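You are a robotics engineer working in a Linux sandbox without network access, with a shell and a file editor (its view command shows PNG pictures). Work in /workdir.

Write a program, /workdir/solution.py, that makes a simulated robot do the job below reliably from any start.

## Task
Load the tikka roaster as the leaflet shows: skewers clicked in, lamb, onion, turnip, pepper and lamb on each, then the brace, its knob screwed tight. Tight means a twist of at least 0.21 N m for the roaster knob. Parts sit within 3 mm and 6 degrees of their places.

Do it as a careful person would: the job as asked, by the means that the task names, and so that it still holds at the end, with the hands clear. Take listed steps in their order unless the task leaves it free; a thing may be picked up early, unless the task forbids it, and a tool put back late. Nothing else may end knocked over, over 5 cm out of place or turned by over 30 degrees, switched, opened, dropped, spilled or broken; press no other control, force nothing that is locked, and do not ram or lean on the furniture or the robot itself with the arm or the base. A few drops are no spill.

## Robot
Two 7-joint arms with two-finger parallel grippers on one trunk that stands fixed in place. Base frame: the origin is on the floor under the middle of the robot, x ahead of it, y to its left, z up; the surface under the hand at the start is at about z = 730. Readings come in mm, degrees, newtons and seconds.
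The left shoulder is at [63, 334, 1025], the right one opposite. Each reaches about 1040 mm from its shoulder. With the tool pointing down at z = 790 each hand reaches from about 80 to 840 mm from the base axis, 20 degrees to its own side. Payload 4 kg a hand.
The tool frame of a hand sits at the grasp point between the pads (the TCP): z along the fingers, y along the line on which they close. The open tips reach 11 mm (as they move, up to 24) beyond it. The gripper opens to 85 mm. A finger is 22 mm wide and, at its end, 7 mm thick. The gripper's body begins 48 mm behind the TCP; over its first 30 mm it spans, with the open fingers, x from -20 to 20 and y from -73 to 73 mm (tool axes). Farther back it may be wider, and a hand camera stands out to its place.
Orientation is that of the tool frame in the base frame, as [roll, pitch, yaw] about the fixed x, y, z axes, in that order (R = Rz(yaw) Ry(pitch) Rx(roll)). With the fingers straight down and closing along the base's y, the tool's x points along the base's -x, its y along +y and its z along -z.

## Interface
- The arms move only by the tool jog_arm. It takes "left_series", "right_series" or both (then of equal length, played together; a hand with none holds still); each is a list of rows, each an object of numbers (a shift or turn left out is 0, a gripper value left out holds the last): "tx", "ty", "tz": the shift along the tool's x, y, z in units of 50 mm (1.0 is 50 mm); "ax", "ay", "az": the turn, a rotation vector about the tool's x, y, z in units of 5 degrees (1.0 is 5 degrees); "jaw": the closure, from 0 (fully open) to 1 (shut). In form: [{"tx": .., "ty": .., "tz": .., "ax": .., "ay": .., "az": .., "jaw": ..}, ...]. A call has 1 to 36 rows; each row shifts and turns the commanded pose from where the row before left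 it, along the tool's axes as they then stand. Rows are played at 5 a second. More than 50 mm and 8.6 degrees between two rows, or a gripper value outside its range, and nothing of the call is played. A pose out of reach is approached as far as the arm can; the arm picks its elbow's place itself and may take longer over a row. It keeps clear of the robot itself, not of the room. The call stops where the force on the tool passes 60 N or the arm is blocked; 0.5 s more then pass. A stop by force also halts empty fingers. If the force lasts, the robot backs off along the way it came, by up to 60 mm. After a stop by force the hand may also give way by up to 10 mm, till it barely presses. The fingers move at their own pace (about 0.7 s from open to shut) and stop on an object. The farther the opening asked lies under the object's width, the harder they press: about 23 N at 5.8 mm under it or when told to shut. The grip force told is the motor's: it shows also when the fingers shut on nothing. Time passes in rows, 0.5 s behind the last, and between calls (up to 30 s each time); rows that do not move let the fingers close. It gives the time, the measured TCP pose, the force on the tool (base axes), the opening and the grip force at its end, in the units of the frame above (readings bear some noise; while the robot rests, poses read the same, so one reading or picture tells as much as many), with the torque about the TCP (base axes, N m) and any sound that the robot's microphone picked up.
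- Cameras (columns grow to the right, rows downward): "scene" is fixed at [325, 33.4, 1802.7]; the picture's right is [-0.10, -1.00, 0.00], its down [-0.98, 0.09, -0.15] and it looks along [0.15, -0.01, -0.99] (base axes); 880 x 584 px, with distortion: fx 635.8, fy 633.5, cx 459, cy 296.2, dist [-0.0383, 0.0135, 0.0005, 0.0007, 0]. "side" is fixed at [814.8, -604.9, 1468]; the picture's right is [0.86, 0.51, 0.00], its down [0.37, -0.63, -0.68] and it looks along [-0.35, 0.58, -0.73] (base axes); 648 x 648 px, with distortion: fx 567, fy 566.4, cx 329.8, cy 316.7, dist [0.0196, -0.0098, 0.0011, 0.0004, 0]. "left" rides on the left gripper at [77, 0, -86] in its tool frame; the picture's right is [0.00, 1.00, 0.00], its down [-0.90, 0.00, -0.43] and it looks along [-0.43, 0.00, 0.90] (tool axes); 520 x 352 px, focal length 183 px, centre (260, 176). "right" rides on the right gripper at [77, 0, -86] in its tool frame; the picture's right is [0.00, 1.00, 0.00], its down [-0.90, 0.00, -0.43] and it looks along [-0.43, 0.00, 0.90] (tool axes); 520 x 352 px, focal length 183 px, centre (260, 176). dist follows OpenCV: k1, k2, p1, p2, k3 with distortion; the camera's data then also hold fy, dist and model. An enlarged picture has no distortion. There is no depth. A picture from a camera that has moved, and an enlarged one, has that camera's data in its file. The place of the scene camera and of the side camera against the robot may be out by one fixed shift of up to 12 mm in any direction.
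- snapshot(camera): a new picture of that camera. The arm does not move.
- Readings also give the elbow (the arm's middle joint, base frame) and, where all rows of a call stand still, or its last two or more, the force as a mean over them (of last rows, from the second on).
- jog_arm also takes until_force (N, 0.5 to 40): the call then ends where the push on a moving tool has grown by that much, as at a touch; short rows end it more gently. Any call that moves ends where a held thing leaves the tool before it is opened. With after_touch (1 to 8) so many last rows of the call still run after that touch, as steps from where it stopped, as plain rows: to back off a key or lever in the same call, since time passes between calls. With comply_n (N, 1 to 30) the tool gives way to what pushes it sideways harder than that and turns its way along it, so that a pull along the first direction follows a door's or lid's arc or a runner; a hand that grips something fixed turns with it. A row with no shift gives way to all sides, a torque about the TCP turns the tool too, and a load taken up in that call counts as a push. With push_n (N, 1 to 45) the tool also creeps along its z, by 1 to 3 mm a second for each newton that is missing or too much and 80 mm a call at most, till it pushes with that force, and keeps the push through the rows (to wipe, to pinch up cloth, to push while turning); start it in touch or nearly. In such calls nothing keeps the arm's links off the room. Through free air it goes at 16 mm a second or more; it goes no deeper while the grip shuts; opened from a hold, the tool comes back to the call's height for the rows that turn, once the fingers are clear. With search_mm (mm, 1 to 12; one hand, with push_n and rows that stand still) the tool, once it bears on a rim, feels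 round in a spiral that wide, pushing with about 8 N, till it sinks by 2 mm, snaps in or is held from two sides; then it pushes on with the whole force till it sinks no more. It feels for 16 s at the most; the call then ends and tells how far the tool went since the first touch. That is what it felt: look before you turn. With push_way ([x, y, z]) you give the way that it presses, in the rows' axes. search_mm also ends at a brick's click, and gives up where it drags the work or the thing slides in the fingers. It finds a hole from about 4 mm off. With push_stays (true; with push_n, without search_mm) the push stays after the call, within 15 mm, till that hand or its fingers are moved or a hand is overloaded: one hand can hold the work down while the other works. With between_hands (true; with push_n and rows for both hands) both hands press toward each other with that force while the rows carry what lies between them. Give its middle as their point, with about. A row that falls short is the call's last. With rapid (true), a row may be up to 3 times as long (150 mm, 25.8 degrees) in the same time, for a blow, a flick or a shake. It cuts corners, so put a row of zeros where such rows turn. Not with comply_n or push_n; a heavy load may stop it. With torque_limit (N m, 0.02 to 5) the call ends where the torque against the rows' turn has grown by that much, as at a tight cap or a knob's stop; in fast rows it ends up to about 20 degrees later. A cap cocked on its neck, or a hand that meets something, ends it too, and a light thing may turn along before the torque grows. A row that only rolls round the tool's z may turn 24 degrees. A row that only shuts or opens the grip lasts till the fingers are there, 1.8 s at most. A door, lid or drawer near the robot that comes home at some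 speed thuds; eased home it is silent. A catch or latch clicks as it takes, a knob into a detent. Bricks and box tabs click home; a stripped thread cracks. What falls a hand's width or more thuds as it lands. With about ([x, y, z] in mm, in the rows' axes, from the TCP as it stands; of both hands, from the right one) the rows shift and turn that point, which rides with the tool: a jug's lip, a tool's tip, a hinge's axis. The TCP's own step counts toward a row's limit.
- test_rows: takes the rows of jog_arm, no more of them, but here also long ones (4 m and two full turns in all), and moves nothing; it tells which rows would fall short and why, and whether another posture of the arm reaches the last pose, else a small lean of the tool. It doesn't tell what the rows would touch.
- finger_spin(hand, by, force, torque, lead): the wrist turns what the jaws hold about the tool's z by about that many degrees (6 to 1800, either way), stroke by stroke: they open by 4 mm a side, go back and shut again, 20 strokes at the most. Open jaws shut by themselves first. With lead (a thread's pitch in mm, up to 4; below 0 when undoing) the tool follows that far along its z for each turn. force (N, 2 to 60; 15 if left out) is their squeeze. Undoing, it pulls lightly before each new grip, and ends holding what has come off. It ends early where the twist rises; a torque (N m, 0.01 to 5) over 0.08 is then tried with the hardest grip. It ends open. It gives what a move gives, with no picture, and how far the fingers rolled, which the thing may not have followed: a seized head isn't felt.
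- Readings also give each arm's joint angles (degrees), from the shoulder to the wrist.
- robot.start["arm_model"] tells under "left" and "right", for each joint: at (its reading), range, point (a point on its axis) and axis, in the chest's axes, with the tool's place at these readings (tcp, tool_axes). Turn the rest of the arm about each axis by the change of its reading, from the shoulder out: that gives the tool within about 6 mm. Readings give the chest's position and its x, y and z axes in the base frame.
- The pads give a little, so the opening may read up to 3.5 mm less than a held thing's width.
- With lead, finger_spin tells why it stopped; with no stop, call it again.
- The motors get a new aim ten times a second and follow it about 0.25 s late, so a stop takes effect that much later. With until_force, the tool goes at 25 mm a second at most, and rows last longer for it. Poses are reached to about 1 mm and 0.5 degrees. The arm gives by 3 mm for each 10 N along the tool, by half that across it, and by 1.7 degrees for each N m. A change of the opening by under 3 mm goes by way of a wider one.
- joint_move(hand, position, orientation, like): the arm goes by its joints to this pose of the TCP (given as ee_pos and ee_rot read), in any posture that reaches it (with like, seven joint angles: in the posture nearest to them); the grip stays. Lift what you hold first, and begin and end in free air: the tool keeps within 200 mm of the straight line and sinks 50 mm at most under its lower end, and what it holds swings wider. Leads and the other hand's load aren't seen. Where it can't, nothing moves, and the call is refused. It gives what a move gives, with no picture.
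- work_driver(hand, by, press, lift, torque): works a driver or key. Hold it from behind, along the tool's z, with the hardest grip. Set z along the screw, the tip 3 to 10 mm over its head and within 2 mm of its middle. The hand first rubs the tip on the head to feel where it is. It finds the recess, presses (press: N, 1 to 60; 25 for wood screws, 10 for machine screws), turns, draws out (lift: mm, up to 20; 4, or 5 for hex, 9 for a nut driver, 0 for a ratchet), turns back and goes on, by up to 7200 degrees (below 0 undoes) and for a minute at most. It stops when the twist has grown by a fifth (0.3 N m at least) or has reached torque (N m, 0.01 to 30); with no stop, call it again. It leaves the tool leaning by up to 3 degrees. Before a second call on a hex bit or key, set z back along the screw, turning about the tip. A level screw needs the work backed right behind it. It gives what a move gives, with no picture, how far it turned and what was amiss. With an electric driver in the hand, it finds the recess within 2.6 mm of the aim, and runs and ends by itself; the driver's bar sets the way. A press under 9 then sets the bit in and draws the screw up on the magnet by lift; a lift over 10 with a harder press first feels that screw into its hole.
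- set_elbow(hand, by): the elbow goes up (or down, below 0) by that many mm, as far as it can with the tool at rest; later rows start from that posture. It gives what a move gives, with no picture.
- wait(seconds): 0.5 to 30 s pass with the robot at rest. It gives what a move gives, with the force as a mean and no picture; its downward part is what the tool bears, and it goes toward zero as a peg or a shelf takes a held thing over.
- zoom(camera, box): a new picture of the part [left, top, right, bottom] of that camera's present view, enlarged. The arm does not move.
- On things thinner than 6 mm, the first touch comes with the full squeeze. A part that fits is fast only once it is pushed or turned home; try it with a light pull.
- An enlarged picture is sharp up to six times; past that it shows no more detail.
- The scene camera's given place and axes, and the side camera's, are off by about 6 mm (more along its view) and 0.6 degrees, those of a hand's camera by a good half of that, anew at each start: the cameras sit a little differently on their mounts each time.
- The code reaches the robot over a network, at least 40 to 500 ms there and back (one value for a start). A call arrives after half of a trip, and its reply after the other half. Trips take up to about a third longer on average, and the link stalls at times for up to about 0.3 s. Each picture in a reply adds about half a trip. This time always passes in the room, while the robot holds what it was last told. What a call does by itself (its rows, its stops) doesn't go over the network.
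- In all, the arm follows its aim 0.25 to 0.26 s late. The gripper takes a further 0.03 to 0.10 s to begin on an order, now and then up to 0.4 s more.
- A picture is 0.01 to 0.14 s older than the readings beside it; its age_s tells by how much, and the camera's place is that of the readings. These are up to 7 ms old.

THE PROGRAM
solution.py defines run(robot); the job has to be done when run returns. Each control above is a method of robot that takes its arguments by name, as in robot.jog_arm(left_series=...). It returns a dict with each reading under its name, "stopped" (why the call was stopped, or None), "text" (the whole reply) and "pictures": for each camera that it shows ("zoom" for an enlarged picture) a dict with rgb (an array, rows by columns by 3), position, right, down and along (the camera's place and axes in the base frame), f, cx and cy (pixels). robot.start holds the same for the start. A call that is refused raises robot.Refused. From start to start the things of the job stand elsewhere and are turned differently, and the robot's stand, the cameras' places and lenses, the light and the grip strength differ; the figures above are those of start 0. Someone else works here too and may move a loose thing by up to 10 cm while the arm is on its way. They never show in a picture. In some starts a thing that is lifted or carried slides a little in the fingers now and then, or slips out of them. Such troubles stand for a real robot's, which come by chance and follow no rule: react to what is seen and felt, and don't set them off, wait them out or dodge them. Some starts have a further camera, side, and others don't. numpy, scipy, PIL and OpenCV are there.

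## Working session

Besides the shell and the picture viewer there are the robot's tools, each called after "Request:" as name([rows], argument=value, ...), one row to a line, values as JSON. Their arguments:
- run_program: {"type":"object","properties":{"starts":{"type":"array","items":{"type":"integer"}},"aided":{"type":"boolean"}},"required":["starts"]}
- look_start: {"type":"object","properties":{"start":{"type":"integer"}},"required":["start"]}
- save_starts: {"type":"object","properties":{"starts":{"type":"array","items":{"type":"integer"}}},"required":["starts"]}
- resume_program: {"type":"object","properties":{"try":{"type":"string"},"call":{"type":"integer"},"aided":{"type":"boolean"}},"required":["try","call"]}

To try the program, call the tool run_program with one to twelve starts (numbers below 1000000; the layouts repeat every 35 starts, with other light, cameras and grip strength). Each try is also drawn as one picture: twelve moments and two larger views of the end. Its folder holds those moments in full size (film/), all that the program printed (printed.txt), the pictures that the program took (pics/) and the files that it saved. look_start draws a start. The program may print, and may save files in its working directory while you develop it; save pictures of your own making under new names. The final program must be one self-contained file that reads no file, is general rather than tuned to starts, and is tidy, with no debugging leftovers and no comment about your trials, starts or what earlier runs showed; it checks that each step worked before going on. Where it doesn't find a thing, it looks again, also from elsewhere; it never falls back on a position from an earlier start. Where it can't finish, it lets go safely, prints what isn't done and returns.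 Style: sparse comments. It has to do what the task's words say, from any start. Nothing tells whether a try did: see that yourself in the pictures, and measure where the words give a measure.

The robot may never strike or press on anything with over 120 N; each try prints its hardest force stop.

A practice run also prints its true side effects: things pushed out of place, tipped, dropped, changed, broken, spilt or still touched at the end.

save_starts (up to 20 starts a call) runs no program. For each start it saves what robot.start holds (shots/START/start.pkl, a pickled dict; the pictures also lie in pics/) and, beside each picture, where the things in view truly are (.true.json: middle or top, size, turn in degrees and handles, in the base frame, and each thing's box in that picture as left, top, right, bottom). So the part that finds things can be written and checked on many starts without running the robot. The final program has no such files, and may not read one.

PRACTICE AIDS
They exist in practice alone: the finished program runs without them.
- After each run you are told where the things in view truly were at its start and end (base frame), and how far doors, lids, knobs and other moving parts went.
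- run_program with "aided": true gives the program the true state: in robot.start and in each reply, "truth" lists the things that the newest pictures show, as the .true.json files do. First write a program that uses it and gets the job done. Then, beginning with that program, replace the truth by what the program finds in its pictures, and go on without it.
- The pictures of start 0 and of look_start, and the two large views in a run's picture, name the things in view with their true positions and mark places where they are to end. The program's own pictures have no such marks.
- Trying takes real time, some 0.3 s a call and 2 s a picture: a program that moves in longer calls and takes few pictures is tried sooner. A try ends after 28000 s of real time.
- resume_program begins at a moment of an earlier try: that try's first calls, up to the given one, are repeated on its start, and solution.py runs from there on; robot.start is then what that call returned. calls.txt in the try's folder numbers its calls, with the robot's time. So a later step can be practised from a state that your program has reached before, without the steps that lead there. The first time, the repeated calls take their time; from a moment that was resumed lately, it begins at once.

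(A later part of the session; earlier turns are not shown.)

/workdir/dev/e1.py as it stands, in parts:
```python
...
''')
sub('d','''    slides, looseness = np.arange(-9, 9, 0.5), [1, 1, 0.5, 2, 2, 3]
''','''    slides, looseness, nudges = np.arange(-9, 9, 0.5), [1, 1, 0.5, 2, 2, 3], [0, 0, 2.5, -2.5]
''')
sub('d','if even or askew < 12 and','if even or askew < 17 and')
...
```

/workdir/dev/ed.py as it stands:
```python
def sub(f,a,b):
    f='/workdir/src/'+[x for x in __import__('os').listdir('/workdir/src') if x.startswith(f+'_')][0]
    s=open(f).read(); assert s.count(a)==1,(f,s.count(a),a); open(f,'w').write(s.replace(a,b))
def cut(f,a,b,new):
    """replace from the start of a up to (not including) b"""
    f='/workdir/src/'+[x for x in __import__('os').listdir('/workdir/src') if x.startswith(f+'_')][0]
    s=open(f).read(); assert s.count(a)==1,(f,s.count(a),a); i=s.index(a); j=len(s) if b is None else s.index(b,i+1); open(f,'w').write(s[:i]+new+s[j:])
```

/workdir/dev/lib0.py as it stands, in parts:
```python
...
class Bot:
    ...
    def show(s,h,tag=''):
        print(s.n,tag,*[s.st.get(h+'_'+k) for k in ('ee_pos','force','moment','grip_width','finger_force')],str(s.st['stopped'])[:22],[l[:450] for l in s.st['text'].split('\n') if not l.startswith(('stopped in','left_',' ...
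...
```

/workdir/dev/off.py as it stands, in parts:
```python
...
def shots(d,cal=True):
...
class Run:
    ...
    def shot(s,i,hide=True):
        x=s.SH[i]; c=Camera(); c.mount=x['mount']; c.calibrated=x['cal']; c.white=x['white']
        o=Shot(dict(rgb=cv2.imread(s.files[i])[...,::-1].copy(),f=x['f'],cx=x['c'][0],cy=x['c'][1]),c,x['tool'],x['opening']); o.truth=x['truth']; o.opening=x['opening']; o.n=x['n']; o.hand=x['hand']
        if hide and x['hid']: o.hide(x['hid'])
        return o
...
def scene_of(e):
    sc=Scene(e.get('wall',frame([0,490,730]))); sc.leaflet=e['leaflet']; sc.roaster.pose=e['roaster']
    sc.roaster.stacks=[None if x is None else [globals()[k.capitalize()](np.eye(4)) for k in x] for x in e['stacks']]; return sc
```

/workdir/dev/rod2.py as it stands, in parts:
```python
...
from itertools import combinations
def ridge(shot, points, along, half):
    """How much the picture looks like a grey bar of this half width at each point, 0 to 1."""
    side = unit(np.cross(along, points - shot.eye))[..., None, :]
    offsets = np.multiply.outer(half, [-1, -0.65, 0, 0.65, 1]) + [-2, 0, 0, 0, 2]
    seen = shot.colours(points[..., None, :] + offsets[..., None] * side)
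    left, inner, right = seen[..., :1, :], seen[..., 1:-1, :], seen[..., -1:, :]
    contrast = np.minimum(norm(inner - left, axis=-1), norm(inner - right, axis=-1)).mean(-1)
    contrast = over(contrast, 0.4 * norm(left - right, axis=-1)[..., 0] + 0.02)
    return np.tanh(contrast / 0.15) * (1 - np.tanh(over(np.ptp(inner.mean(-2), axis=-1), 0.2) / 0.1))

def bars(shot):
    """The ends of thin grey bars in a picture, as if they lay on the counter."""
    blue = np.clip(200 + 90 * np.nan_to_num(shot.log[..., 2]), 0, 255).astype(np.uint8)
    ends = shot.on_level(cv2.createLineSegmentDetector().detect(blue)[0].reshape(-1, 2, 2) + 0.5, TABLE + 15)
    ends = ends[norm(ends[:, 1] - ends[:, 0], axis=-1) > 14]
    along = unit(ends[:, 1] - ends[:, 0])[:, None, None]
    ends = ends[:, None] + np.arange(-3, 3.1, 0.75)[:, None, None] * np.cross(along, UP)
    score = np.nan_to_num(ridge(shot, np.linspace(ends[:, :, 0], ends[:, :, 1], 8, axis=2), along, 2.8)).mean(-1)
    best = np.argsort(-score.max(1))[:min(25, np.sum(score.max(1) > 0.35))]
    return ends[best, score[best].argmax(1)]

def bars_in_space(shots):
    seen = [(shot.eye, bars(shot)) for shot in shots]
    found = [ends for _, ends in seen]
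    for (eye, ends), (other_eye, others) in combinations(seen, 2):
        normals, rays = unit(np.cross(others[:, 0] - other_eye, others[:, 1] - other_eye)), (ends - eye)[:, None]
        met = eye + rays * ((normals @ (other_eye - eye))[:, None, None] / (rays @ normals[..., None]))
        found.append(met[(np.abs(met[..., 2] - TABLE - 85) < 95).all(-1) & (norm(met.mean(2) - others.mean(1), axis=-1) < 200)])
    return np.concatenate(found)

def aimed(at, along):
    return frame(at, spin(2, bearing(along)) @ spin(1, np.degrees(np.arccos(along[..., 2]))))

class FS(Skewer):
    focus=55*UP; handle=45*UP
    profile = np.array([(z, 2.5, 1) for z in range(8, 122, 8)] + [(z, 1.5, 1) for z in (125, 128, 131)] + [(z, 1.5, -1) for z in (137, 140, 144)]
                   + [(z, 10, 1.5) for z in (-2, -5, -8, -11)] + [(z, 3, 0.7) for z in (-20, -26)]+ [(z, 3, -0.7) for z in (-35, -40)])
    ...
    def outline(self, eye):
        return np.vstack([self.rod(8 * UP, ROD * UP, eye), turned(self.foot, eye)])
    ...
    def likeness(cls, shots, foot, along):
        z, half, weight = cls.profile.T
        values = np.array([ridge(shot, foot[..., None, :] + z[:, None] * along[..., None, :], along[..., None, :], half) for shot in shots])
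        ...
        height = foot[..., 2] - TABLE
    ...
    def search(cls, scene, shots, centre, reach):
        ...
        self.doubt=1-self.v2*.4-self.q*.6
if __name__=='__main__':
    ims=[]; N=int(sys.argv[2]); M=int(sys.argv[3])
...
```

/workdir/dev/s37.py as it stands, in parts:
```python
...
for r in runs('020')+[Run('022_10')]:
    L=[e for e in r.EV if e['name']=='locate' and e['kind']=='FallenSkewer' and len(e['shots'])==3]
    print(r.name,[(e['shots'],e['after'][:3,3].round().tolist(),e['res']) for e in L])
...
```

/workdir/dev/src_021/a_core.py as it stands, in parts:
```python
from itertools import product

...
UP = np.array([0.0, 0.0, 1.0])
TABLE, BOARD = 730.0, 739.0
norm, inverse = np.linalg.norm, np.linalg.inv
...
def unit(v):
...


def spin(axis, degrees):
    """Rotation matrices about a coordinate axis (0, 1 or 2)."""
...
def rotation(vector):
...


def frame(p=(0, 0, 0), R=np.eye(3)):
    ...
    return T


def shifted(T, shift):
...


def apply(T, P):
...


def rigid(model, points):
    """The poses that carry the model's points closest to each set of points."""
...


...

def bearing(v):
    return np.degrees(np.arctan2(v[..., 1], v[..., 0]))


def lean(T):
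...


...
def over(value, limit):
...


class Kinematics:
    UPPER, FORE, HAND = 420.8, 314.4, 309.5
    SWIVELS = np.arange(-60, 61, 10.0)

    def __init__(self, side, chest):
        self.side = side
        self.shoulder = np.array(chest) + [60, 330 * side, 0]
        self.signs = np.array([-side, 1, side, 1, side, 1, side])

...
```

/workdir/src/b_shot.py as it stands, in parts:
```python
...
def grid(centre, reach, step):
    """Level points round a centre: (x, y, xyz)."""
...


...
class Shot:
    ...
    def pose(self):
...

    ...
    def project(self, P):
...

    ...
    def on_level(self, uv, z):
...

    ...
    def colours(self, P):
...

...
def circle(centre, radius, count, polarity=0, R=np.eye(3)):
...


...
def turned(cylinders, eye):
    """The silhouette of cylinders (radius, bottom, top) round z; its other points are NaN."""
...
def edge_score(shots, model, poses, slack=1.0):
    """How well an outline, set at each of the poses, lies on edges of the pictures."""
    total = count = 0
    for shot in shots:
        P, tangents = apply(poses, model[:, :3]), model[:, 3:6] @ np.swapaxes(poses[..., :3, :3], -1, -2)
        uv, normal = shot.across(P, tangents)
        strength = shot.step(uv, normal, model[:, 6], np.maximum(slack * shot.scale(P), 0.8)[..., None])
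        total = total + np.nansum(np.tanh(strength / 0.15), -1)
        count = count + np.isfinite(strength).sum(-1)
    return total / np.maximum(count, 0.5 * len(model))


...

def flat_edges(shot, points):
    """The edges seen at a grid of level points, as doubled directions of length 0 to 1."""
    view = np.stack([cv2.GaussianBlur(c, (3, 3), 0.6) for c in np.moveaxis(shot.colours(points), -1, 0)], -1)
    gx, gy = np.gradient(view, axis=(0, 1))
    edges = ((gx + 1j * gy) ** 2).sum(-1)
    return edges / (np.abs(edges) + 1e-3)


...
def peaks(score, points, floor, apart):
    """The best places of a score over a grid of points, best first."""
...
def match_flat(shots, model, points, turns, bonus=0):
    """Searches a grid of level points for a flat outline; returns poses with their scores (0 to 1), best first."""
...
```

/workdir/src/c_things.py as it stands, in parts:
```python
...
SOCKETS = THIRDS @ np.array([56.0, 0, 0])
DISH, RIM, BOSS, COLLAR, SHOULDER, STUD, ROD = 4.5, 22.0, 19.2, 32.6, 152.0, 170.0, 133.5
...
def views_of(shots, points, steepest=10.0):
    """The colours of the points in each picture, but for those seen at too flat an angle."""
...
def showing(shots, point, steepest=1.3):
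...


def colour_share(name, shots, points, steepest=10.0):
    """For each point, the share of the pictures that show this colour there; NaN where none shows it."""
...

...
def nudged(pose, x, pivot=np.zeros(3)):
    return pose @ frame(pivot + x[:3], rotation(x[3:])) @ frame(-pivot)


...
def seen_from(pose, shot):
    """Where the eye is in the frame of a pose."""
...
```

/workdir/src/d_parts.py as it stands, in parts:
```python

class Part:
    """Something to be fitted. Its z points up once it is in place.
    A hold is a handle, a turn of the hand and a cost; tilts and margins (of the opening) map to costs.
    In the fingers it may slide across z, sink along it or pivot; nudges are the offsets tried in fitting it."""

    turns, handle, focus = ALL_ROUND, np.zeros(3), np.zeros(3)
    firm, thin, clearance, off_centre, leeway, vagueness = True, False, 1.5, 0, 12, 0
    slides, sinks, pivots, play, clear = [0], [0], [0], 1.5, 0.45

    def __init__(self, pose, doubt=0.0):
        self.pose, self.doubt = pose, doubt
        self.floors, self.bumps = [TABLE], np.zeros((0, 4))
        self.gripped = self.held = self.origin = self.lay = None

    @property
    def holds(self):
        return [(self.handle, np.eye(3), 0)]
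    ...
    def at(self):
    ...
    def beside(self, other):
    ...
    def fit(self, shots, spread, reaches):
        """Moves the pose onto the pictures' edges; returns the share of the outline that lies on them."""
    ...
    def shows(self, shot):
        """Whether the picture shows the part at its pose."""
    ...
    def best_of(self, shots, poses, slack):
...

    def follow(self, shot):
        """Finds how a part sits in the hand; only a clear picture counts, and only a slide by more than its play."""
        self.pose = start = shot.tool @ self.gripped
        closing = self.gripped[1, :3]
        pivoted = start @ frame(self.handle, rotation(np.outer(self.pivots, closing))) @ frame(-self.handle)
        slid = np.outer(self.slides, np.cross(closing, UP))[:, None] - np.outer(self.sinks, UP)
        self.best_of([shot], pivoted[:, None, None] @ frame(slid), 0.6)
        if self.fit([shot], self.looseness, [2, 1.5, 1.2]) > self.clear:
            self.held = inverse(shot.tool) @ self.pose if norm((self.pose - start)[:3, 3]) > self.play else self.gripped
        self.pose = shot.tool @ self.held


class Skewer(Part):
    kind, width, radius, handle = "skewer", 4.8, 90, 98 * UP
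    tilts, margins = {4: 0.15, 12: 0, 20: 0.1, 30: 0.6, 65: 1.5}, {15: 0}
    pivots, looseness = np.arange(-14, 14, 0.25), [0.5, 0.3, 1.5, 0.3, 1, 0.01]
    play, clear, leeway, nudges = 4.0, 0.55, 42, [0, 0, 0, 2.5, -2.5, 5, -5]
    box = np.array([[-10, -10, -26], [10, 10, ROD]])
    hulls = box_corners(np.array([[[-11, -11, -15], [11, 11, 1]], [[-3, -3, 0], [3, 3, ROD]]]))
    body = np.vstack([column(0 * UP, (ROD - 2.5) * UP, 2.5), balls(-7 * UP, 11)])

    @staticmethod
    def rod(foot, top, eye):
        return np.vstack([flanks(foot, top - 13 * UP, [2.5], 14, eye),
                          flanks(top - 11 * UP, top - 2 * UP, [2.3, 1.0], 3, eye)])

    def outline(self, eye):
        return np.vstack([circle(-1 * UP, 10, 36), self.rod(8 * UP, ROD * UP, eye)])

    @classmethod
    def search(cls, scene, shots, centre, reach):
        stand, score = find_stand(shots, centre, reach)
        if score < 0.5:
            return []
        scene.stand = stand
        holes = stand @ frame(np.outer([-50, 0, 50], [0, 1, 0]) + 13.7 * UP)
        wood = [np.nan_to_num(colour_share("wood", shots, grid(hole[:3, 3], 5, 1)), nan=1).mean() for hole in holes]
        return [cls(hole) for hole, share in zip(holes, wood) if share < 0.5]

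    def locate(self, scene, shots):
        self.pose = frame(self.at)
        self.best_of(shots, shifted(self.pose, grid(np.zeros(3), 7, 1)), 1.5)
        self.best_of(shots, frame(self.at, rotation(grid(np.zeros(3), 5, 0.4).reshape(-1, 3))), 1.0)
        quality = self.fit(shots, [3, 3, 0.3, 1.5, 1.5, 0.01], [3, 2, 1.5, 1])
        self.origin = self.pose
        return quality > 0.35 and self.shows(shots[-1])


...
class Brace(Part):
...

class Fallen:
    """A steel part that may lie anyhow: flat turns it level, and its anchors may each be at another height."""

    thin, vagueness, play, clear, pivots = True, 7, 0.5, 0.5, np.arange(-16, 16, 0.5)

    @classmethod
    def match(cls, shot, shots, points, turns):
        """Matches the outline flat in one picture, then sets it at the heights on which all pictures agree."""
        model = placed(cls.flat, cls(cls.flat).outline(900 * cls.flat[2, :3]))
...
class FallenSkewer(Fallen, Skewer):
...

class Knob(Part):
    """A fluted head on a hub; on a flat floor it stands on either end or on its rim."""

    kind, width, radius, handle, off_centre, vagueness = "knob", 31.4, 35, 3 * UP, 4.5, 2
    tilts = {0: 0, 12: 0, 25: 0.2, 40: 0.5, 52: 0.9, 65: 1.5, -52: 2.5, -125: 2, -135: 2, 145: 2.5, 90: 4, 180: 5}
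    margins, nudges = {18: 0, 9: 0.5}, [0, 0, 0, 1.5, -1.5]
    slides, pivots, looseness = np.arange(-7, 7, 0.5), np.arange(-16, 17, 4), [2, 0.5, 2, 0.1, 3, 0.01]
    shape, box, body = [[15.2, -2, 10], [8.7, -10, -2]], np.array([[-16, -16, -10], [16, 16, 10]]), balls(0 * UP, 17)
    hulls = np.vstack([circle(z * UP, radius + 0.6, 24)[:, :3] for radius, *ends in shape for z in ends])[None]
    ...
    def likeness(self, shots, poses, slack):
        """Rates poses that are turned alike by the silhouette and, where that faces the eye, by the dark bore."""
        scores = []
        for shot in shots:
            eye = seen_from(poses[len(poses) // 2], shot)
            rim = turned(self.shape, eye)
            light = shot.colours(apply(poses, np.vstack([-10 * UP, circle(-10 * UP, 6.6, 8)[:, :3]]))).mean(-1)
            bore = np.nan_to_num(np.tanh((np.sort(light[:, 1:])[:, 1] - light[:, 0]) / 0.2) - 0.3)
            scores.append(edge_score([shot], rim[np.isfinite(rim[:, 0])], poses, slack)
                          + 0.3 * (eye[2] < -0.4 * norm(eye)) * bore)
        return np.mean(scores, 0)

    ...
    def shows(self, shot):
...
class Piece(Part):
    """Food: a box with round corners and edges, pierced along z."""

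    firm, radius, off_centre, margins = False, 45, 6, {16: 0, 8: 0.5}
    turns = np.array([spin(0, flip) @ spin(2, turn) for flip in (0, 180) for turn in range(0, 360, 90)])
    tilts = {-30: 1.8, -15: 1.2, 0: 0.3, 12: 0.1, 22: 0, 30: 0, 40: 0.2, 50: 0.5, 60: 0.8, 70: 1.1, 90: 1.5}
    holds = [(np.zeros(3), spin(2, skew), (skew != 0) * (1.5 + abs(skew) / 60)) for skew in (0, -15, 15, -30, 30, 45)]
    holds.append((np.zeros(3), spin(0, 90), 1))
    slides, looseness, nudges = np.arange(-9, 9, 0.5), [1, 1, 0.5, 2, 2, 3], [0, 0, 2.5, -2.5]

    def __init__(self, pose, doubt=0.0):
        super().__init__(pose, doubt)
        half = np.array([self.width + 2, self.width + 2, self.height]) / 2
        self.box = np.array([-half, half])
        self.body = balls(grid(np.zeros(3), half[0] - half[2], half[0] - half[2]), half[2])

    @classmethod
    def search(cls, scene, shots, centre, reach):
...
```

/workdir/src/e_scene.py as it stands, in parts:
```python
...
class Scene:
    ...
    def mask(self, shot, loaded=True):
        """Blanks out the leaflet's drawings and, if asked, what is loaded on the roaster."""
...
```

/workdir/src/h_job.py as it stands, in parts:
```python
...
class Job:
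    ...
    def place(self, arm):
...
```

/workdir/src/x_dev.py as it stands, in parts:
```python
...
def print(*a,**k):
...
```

View /workdir/v/a.png

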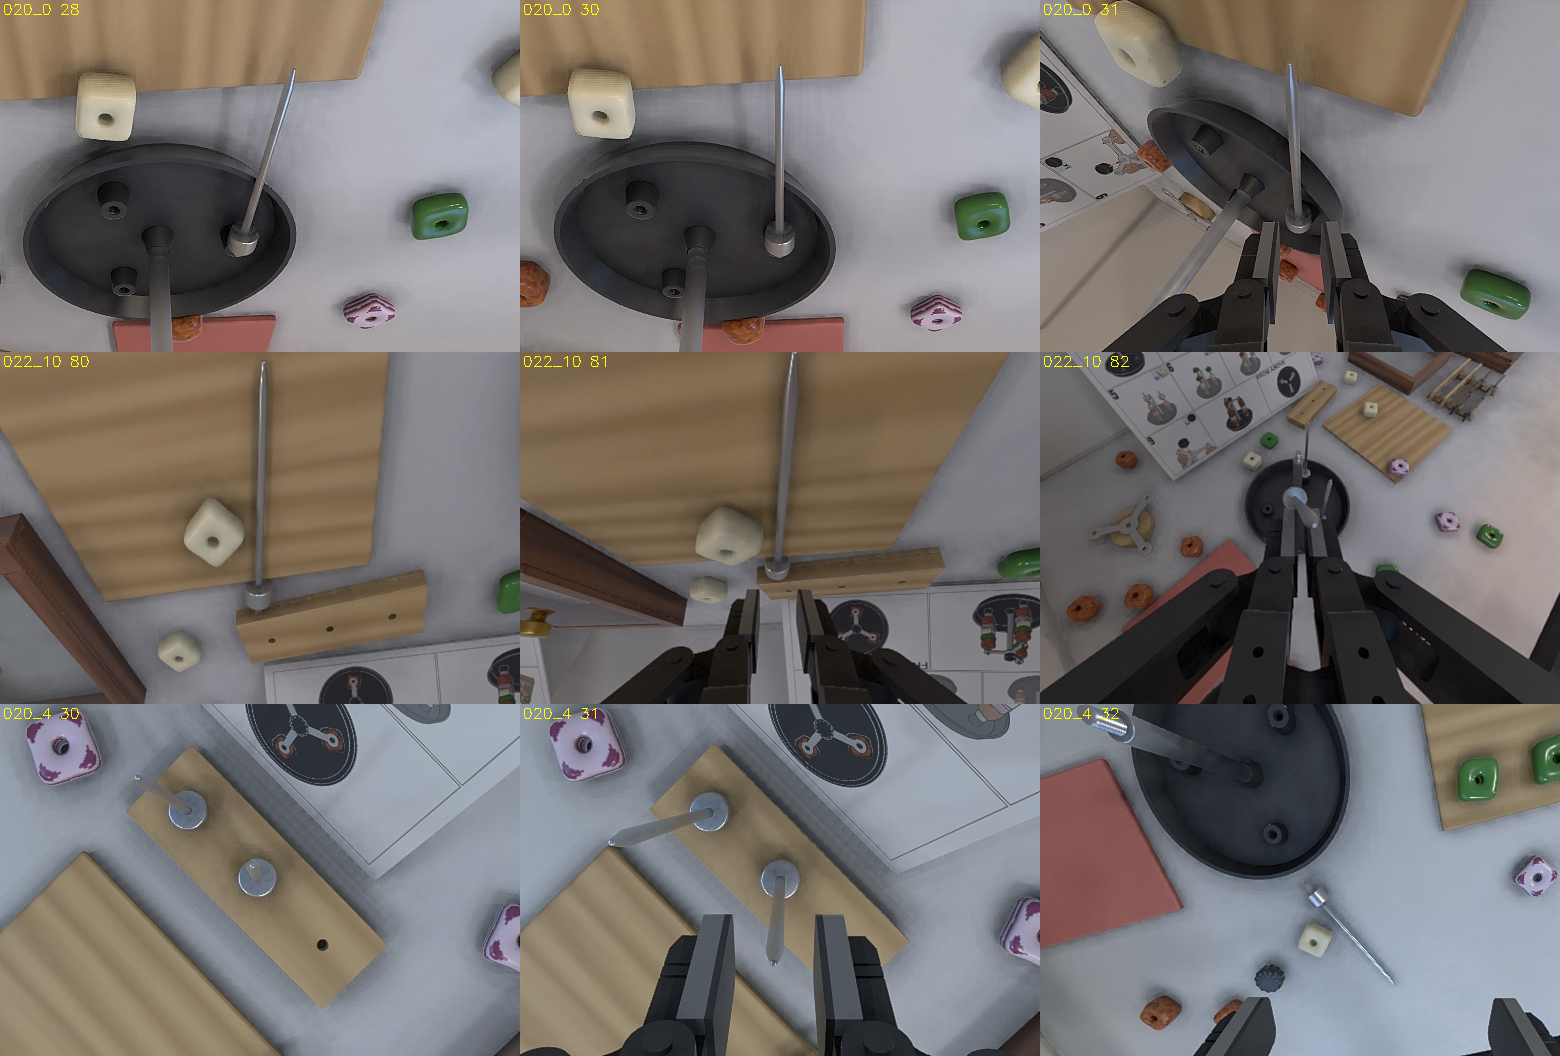

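```bash
cd /workdir/dev && export OMP_NUM_THREADS=1 OPENBLAS_NUM_THREADS=1 && cat > rod3.py <<'EOF'
from rod2 import *
def climb(rate, start, spread, rounds=10):
    """The best parameters near start, by sampling ever closer round the best so far."""
    random, spread = np.random.default_rng(0), np.diag(np.square(spread))
    for _ in range(rounds):
        tries = random.multivariate_normal(start, spread, 200)
        best = tries[np.argsort(-rate(tries))[:20]]
        start, spread = best.mean(0), (best - start).T @ (best - start) / len(best)
    return start
def polish(self, shots):
    def poses(e): return aimed(e[..., :3], unit(e[..., 3:] - e[..., :3]))
    ends = np.r_[self.at, self.at + ROD * self.pose[:3,2]]
    ends = climb(lambda e: self.likeness(shots, e[:, :3], unit(e[:, 3:] - e[:, :3])), ends, [4.]*6, 6)
    self.pose=self.ce=poses(ends)
    for spread,slack in (([2,2,4,2,2,.01],1.0),([.8,.8,1.5,.8,.8,.01],.45)):
        base=self.pose; M=[(s,self.outline(seen_from(base,s))) for s in shots]; M=[(s,m[np.isfinite(m[:,0])]) for s,m in M]
        def P(x): return base@frame(self.focus+x[...,:3],rotation(x[...,3:]))@frame(-self.focus)
        def rate(x): return np.mean([edge_score([s],m,P(x),slack) for s,m in M],0)
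        x=climb(rate,np.zeros(6),spread,8); self.pose=P(x); self.q=rate(x)
    self.collar=np.mean([edge_score([s],(lambda m:m[np.isfinite(m[:,0])])(turned(self.foot,seen_from(self.pose,s))),self.pose,.45) for s in showing(shots,self.at,10)] or [0])
    self.v2=self.likeness(shots,self.at,self.pose[:3,2])
    self.doubt=1-self.v2*.3-self.q*.4-self.collar*.3
FS.polish=polish
def t(p): return '%s %.1f v%.2f q%.2f c%.2f'%(p.at.round(1),lean(p.pose),p.v2,p.q,p.collar)
if __name__=='__main__':
  for nm in sys.argv[1:]:
    r=Run(nm); last=None; n=0
    for e in r.EV:
        if e['name']=='again' and e['kind']=='Skewer': last=e
        if e['name']=='locate' and e['kind']=='FallenSkewer' and len(e['shots'])==3 and last and e['shots'][0]-last['shots'][-1]<6 and n<2:
            n+=1; out=[]
            for ee,c,reach in ((last,last['point'],230),(e,e['after'][:3,3],150)):
                S=[r.shot(i,hide=False) for i in ee['shots']]; sc=scene_of(ee)
                for s in S: sc.mask(s)
                t0=time.time(); F=FS.search(sc,S,c,reach); out.append(F)
            a=out[0][0]; b=out[1][0] if out[1] else a
            print(nm,e['shots'][0],t(a),'|',t(b),'| d',((b.at-a.at)@a.pose[:3,:3]).round(1),'2nd',t(out[0][1]) if len(out[0])>1 else '')
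EOF
python rod3.py 020_0 020_1 020_2 020_3 020_4 020_5 > /tmp/o1 & python rod3.py 020_6 020_8 020_11 020_13 022_10; wait; cat /tmp/o1
```

```text
020_6 28 [570.2  23.9 753.1] 89.1 v0.85 q0.88 c0.92 | [569.6  23.8 753.4] 88.5 v0.76 q0.83 c0.85 | d [-0.3 -0.1  0.6] 2nd [425.4 -17.9 755.5] 90.7 v0.51 q0.59 c0.19
020_8 28 [529.2  32.  746.4] 85.1 v0.84 q0.89 c0.93 | [528.7  32.4 746.9] 84.3 v0.84 q0.82 c0.81 | d [-0.5  0.3 -0.6] 2nd [590.8   6.8 736.9] 76.2 v0.41 q0.71 c0.69
020_8 37 [589.3  84.8 747.4] 82.8 v0.77 q0.93 c0.94 | [589.1  82.1 744.6] 80.7 v0.85 q0.88 c0.83 | d [ 2.5  0.  -3. ] 2nd [585.6 167.2 751.6] 97.3 v0.42 q0.60 c0.52
020_11 28 [562.3  94.2 744.7] 94.6 v1.00 q0.95 c0.92 | [562.4  94.  745.7] 92.5 v0.81 q0.91 c0.80 | d [-1.  -0.2 -0.1] 2nd [562.3  94.2 744.7] 94.6 v1.00 q0.95 c0.92
020_11 32 [562.3  94.2 744.7] 94.6 v1.00 q0.95 c0.92 | [559.7 109.2 745.5] 92.6 v0.88 q0.82 c0.83 | d [-0.8 15.2 -0. ] 2nd [562.3  94.2 744.7] 94.6 v1.00 q0.95 c0.92
022_10 113 [558.8 154.  744.4] 82.7 v0.86 q0.84 c0.85 | [557.3 153.2 746.1] 84.7 v0.70 q0.83 c0.79 | d [-1.4 -0.7  1.8] 2nd [558.8 154.  744.4] 82.7 v0.86 q0.84 c0.85
020_0 28 [511.3  56.8 752.9] 88.8 v0.76 q0.88 c0.93 | [511.1  58.6 752.3] 88.2 v0.76 q0.85 c0.86 | d [ 0.6 -0.4 -1.7] 2nd [510.1 -48.4 744.7] 83.9 v0.28 q0.64 c0.53
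020_0 36 [601.6  89.  744.7] 86.7 v0.90 q0.91 c0.89 | [601.1  88.6 746.2] 83.5 v0.87 q0.90 c0.80 | d [-1.5  0.5  0.3] 2nd [524.3 147.1 743.5] 86.2 v0.73 q0.70 c0.51
020_1 33 [512.8 156.8 748.7] 74.1 v0.71 q0.87 c0.93 | [511.9 156.7 748.3] 72.7 v0.77 q0.84 c0.94 | d [0.5 0.7 0.3] 2nd [513.  157.1 746.7] 76.8 v0.59 q0.85 c0.91
020_3 28 [541.1  27.3 745.2] 84.1 v0.77 q0.82 c0.86 | [540.7  27.3 746.8] 82.3 v0.83 q0.83 c0.77 | d [-1.5  0.   0.6] 2nd [541.2  27.3 746. ] 84.3 v0.78 q0.81 c0.86
020_3 36 [510.2  54.3 747.6] 87.8 v0.98 q0.96 c0.93 | [508.7  50.3 743.4] 83.3 v0.69 q0.90 c0.87 | d [ 4.1 -1.1 -4.2] 2nd [510.2  54.3 747.6] 87.7 v0.98 q0.95 c0.92
020_5 36 [561.9  46.5 745.1] 88.6 v0.88 q0.93 c0.90 | [563.   44.7 741.9] 84.5 v0.94 q0.87 c0.74 | d [ 3.2 -0.4 -2.1] 2nd [561.9  46.5 745.1] 88.6 v0.88 q0.93 c0.90
```

```bash
cd /workdir/dev && export OMP_NUM_THREADS=1 OPENBLAS_NUM_THREADS=1 && cp -r ../src src_022 && python - <<'EOF'
from ed import *
sub('a','from itertools import product','from itertools import combinations, product')
sub('a','''def bearing(v):''','''def aimed(at, along):
    """Poses whose z points along a direction."""
    return frame(at, spin(2, bearing(along)) @ spin(1, np.degrees(np.arccos(unit(along)[..., 2]))))


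def bearing(v):''')
sub('a','''class Kinematics:''','''def climb(rate, spread):
    """The best-rated parameters round zero, by sampling ever closer to the best so far."""
    random, middle, spread = np.random.default_rng(0), np.zeros(len(spread)), np.diag(np.square(spread))
    for _ in range(8):
        tries = random.multivariate_normal(middle, spread, 200)
        best = tries[np.argsort(-rate(tries))[:20]]
        middle, spread = best.mean(0), (best - middle).T @ (best - middle) / len(best)
    return middle


class Kinematics:''')
sub('b','''    total = count = 0
    for shot in shots:''','''    total = count = 0
    model = model[np.isfinite(model[:, 0])]
    for shot in shots:''')
sub('b','''def flat_edges(shot, points):''','''def ridge(shot, points, along, half):
    """How much the picture looks like a grey bar of this half width at each point, 0 to 1."""
    side = unit(np.cross(along, points - shot.eye))[..., None, :]
    offsets = np.multiply.outer(half, [-1, -0.65, 0, 0.65, 1]) + [-2, 0, 0, 0, 2]
    seen = shot.colours(points[..., None, :] + offsets[..., None] * side)
    left, inner, right = seen[..., :1, :], seen[..., 1:-1, :], seen[..., -1:, :]
    contrast = np.minimum(norm(inner - left, axis=-1), norm(inner - right, axis=-1)).mean(-1)
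    contrast = over(contrast, 0.4 * norm(left - right, axis=-1)[..., 0] + 0.02)
    return np.tanh(contrast / 0.15) * (1 - np.tanh(over(np.ptp(inner.mean(-2), axis=-1), 0.2) / 0.1))


def bars(shot):
    """The ends of thin grey bars in a picture, as if they lay on the counter."""
    blue = np.clip(200 + 90 * np.nan_to_num(shot.log[..., 2]), 0, 255).astype(np.uint8)
    ends = shot.on_level(cv2.createLineSegmentDetector().detect(blue)[0].reshape(-1, 2, 2) + 0.5, TABLE + 15)
    ends = ends[norm(ends[:, 1] - ends[:, 0], axis=-1) > 14]
    along = unit(ends[:, 1] - ends[:, 0])[:, None, None]
    ends = ends[:, None] + np.arange(-3, 3.1, 0.75)[:, None, None] * np.cross(along, UP)
    score = np.nan_to_num(ridge(shot, np.linspace(ends[:, :, 0], ends[:, :, 1], 8, axis=2), along, 2.8)).mean(-1)
    best = np.argsort(-score.max(1))[:min(25, np.sum(score.max(1) > 0.35))]
    return ends[best, score[best].argmax(1)]


def bars_in_space(shots):
    """The bars of each picture, and the bars in space that those of two pictures might be."""
    seen = [(shot.eye, bars(shot)) for shot in shots]
    found = [ends for _, ends in seen]
    for (eye, ends), (other_eye, others) in combinations(seen, 2):
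        normals, rays = unit(np.cross(others[:, 0] - other_eye, others[:, 1] - other_eye)), (ends - eye)[:, None]
        met = eye + rays * ((normals @ (other_eye - eye))[:, None, None] / (rays @ normals[..., None]))
        low = (np.abs(met[..., 2] - TABLE - 85) < 95).all(-1)
        found.append(met[low & (norm(met.mean(2) - others.mean(1), axis=-1) < 200)])
    return np.concatenate(found)


def flat_edges(shot, points):''')
sub('c','''    return pose @ frame(pivot + x[:3], rotation(x[3:])) @ frame(-pivot)''','''    return pose @ frame(pivot + x[..., :3], rotation(x[..., 3:])) @ frame(-pivot)''')
cut('d','class Fallen:','class Knob(Part)','''class FallenSkewer(Skewer):
    """Its profile tells, along the axis, the half width that should show there and how much that counts."""

    thin, vagueness, focus, radius, views = True, 7, 55 * UP, 100, [BESIDE]
    turns, tilts = spin(2, np.arange(0, 360, 10)), {-60: 2, -45: 1.5, 30: 0.6, 45: 0.3, 55: 0, 65: 0, 78: 0.5, 90: 1}
    holds = [(height * UP, np.eye(3), cost) for height, cost in ((45, 0), (30, 0.3), (70, 0.2), (95, 0.5), (115, 1))]
    profile = np.array([(z, 2.5, 1) for z in range(8, 122, 8)] + [(z, 1.5, np.sign(ROD - z)) for z in range(124, 146, 4)]
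                       + [(z, 10, 1.5) for z in (-2, -5, -8, -11)] + [(z, 3, np.sign(z + 30)) for z in (-22, -36)])
    outline = Skewer.side_outline

    @classmethod
    def likeness(cls, shots, poses):
        (z, half, weight), along = cls.profile.T, poses[..., None, :3, 2]
        values = np.array([ridge(shot, apply(poses, np.outer(z, UP)), along, half) for shot in shots])
        score = np.nansum(values, 0) / np.maximum(np.isfinite(values).sum(0), 1.3) @ weight / over(weight, 0).sum()
        height = poses[..., 2, 3] - TABLE
        return score * ((height > 5) & (height < 70) & (height + ROD * poses[..., 2, 2] > -8))

    @classmethod
    def search(cls, scene, shots, centre, reach):
        ends = bars_in_space(shots)
        ends = ends[(np.abs(ends.mean(1) - centre)[:, :2] < reach).all(1)]
        along = unit(ends[:, 1:] - ends[:, :1])
        seen = [ridge(shot, np.linspace(ends[:, 0], ends[:, 1], 5, axis=1), along, 2.5) for shot in shots]
        ends = ends[np.argsort(-np.nan_to_num(np.nanmean(seen, (0, 2))))[:80]]
        ends = np.r_[ends, ends[:, ::-1]]
        poses = aimed(ends.mean(1), ends[:, 1] - ends[:, 0])[:, None] @ frame(np.outer(np.arange(-130, 0, 4), UP))
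        scores = cls.likeness(shots, poses)
        poses = poses[np.arange(len(poses)), scores.argmax(1)]
        found = [cls(aimed(at[:3], at[3:])) for at, _ in
                 peaks(scores.max(1), np.c_[poses[:, :3, 3], poses[:, :3, 2]], 0.25, 15)[:8]]
        found = [part for part in found if part.settle(showing(shots, part.middle, 2))]
        return [Skewer(part.pose, part.doubt) if lean(part.pose) < 7 else part for part in distinct(found)]

    def settle(self, shots):
        """Moves the pose onto the bar and then onto its edges; returns whether rod and collar both show."""
        def poses(x):
            return nudged(self.pose, x, self.focus)

        def rate(x, slack, part=slice(None)):
            return np.mean([edge_score([shot], self.outline(seen_from(self.pose, shot))[part], poses(x), slack)
                            for shot in shots], 0)

        if not shots:
            return False
        self.pose = poses(climb(lambda x: self.likeness(shots, poses(x)), [3, 3, 4, 3, 3, 0]))
        for slack in (1.0, 0.45):
            self.pose = poses(climb(lambda x: rate(x, slack), slack * np.array([2, 2, 4, 2, 2, 0])))
        self.doubt = 2 - rate(np.zeros(6), 0.45, slice(34)) - rate(np.zeros(6), 0.45, slice(34, None))
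        return self.doubt < 0.6

    def locate(self, scene, shots):
        for shot in shots:
            scene.mask(shot)
        found = [part for part in self.search(scene, shots, self.middle, 100) if part.beside(self)]
        found += [self] * self.settle(shots)
        if found:
            self.pose = min(found, key=lambda part: part.doubt).pose
        return bool(found)


class FallenBrace(Brace):
    vagueness, play, clear, pivots = 7, 0.5, 0.5, np.arange(-16, 16, 0.5)
    tilts, rises = {-20: 1, **Brace.tilts}, np.array(list(product(range(-16, 33, 4), repeat=3)))

    @classmethod
    def match(cls, shot, shots, points, turns):
        """Matches the outline flat in one picture, then sets each arm at the height on which all pictures agree."""
        steel = np.vstack(-np.linspace(0.2, 0.8, 7)[:, None, None] * SOCKETS)
        for pose, score in match_flat([shot], cls.plan, points, turns)[:2]:
            views = [view for view in shots if np.isfinite(view.colours(apply(pose, cls.plan[:, :3]))).mean() > 0.5]
            if score > 0.3 and len(views) > 1:
                part = cls(pose)
                ends = shot.on_level(shot.project(apply(pose, SOCKETS)), pose[2, 3] + cls.rises[..., None])
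                part.best_of(views, rigid(SOCKETS, ends), 1.5)
                part.doubt = 1.5 * (1 - part.fit(views, [3] * 6, [3, 2, 1.5]))
                part.doubt += np.nanmean(colour_share("board", views, apply(part.pose, steel)))
                if part.doubt < 0.9 and part.at[2] > TABLE - 8:
                    yield part

    @classmethod
    def search(cls, scene, shots, centre, reach):
        found = []
        for shot, level in product(shots, (12, STUD)):
            points = grid(centre + level * UP, reach, 2)
            rows, columns = np.nonzero(np.isfinite(views_of([shot], points, 1.3)[0, ..., 0]))
            if len(rows) > 3000:
                found += cls.match(shot, shots, points[min(rows):max(rows), min(columns):max(columns)], range(0, 120, 4))
        return distinct(found)

    def locate(self, scene, shots):
        turns = bearing(self.pose[:3, 0]) + np.arange(-14, 15, 1)
        found = [part for part in self.match(shots[-1], shots, grid(self.at, 100, 1.25), turns) if part.beside(self)]
        fits = [(part.fit(shots, [3] * 6, [3, 2, 1.5, 1]), part.pose) for part in [self, *found]]
        quality, self.pose = max(fits, key=lambda fit: fit[0])
        return quality > 0.35 and self.shows(shots[-1])


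''')
sub('d','''class Part:
''','''def distinct(parts):
    """The surest of the parts that were seen in each place."""
    kept = []
    for part in sorted(parts, key=lambda part: part.doubt):
        kept += [part] * (not any(part.beside(other) for other in kept))
    return kept


BLIND, OWN, BESIDE = "not at all", "with its hand's camera", "with both cameras"


class Part:
''')
sub('d','''    In the fingers it may slide across z, sink along it or pivot; nudges are the offsets tried in fitting it."""''','''    In the fingers it may slide across z, sink along it or pivot. For each try at fitting it, views tells how
    that is looked at and nudges by how much the aim is shifted."""''')
sub('d','''    slides, sinks, pivots, play, clear = [0], [0], [0], 1.5, 0.45
''','''    slides, sinks, pivots, play, clear, views = [0], [0], [0], 1.5, 0.45, [OWN, BLIND, BESIDE]
''')
cut('d','    def follow(self, shot):','class Skewer(Part)','''    def shaken(self, tool, pivots, slides, sinks):
        """The poses of a held part that has moved so between the fingers."""
        closing = self.gripped[1, :3]
        pivoted = frame(self.handle, rotation(np.outer(pivots, closing))) @ frame(-self.handle)
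        return tool @ self.gripped @ pivoted @ frame(np.outer(slides, np.cross(closing, UP)) - np.outer(sinks, UP))

    def follow(self, tool, shots):
        """Finds how a part sits in the hand; only a clear picture counts, and only a slide by more than its play."""
        self.pose = start = tool @ self.gripped
        self.best_of(shots, self.shaken(tool, *np.meshgrid(self.pivots, self.slides, self.sinks)), 0.6)
        if self.fit(shots, self.looseness, [2, 1.5, 1.2]) > self.clear:
            self.held = inverse(tool) @ self.pose if norm((self.pose - start)[:3, 3]) > self.play else self.gripped
        self.pose = tool @ self.held


''')
cut('d','''    pivots, looseness = np.arange(-14, 14, 0.25)''','''    box = np.array([[-10, -10, -26]''','''    views, leeway, nudges = [BLIND, BESIDE], 42, [0, 0, 0, 2, -2, 4, -4]
''')
sub('d','''        return np.vstack([circle(-1 * UP, 10, 36), self.rod(8 * UP, ROD * UP, eye)])
''','''        return np.vstack([circle(-1 * UP, 10, 36), self.rod(8 * UP, ROD * UP, eye)])

    def side_outline(self, eye):
        return np.vstack([self.rod(8 * UP, ROD * UP, eye), turned([[10, -13.4, 0], [3, -28.4, -13.4]], eye)])

    def follow(self, tool, shots):
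        """The fingers hide a skewer from their own camera, so only the last picture, from beside, is used."""
        def rate(x, slack):
            return edge_score(shots[-1:], model, self.shaken(tool, *x.T), slack)

        model = self.side_outline(seen_from(tool @ self.held, shots[-1]))
        moves = np.array(list(product(np.arange(-20, 20, 0.7), range(-12, 13, 3), range(-24, 25, 2))))
        best = moves[rate(moves, 1.2).argmax()]
        best += climb(lambda x: rate(best + x, 0.5), [1, 2, 1.5])
        if rate(best, 0.5) > 0.5:
            self.held = inverse(tool) @ self.shaken(tool, *best)[0]
        self.pose = tool @ self.held
''')
sub('d','''        self.origin = self.pose
''','''        self.origin = None if scene.roaster.holds(self.at) else self.pose
''')
sub('d','''            rim = turned(self.shape, eye)
''','')
sub('d','''            scores.append(edge_score([shot], rim[np.isfinite(rim[:, 0])], poses, slack)
                          + 0.3 * (eye[2] < -0.4 * norm(eye)) * bore)''','''            rim = edge_score([shot], turned(self.shape, eye), poses, slack)
            scores.append(rim + 0.3 * (eye[2] < -0.4 * norm(eye)) * bore)''')
sub('d','''    slides, looseness, nudges = np.arange(-9, 9, 0.5), [1, 1, 0.5, 2, 2, 3], [0, 0, 2.5, -2.5]
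''','''    slides, looseness = np.arange(-9, 9, 0.5), [1, 1, 0.5, 2, 2, 3]
    views, nudges = [OWN, BLIND, OWN], [0, 0, 2.5, -2.5]
''')
EOF
cat > rod4.py <<'EOF'
from off import *
def t(p): return '%s %s l%.0f d%.2f'%(type(p).__name__[0],p.at.round(),lean(p.pose),p.doubt)
for nm in sys.argv[1:]:
    r=Run(nm); n=0
    for e in r.EV:
        if e['name']=='again' and e['kind']=='Skewer' and n<3:
            n+=1; S=[r.shot(i,hide=False) for i in e['shots']]; sc=scene_of(e)
            for s in S: sc.mask(s)
            t0=time.time(); F=FallenSkewer.search(sc,S,e['point'],230); print(nm,e['shots'][0],'%.0fs'%(time.time()-t0),*[t(p)+' |' for p in F])
EOF
python rod4.py 020_0 020_1 020_2 020_3 020_4 020_5 022_22 > /tmp/o1 & python rod4.py 020_6 020_8 020_10 020_11 020_12 020_13 022_10; wait; cat /tmp/o1
```

```text
020_6 24 6s F [570.  24. 753.] l89 d0.25 |
020_6 32 6s F [609. -63. 748.] l94 d0.54 |
020_6 113 4s F [ 360. -382.  736.] l96 d0.59 |
020_8 24 5s F [529.  32. 746.] l85 d0.23 | F [596.   6. 732.] l75 d0.57 |
020_8 33 6s F [589.  85. 748.] l83 d0.20 |
020_8 56 5s F [589.  84. 746.] l80 d0.24 | F [597.  55. 740.] l81 d0.35 | F [596. 141. 734.] l36 d0.58 |
020_10 24 4s S [727. -33. 763.] l2 d0.60 |
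020_10 44 5s S [523. 130. 766.] l0 d0.18 |
020_10 84 6s
020_11 24 5s F [562.  94. 745.] l95 d0.08 | F [486. -50. 735.] l88 d0.58 |
020_11 48 6s F [560. 109. 745.] l94 d0.06 |
020_11 60 5s F [560. 106. 744.] l93 d0.08 | F [584. 132. 746.] l81 d0.36 |
020_12 24 5s S [ 717. -171.  763.] l2 d0.46 |
020_12 60 5s S [610.  41. 763.] l0 d0.20 |
020_12 80 5s S [529.  95. 764.] l0 d0.20 | S [610.  41. 764.] l0 d0.32 |
020_13 24 4s F [ 496. -123.  747.] l98 d0.48 |
020_13 32 5s F [ 496. -123.  748.] l98 d0.42 | F [476. -20. 742.] l76 d0.54 |
020_13 81 6s F [600.  17. 758.] l39 d0.14 | F [475. -20. 742.] l76 d0.60 |
022_10 56 5s
022_10 109 6s F [559. 154. 744.] l83 d0.31 |
020_0 24 5s F [511.  57. 753.] l89 d0.26 |
020_0 32 5s F [602.  89. 745.] l87 d0.30 |
020_0 52 6s F [601.  89. 745.] l84 d0.25 |
020_1 29 5s F [513. 156. 750.] l76 d0.36 | F [515. 151. 750.] l18 d0.53 |
020_1 37 5s
020_1 122 5s
020_2 24 6s F [ 634. -139.  748.] l94 d0.48 |
020_2 32 4s F [ 634. -140.  749.] l94 d0.50 |
020_2 114 6s
020_3 24 6s F [541.  27. 747.] l82 d0.34 |
020_3 32 5s F [510.  54. 748.] l88 d0.07 |
020_3 83 4s F [548. 128. 788.] l62 d0.39 |
020_4 24 5s F [ 657. -253.  748.] l92 d0.52 |
020_4 32 4s
020_4 126 5s
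020_5 24 4s
020_5 32 5s F [562.  47. 745.] l89 d0.12 |
020_5 139 5s
022_22 35 6s S [514.  81. 765.] l0 d0.22 | F [476. -48. 749.] l99 d0.59 |
022_22 103 5s
022_22 122 3s F [483.  78. 783.] l37 d0.52 |
```

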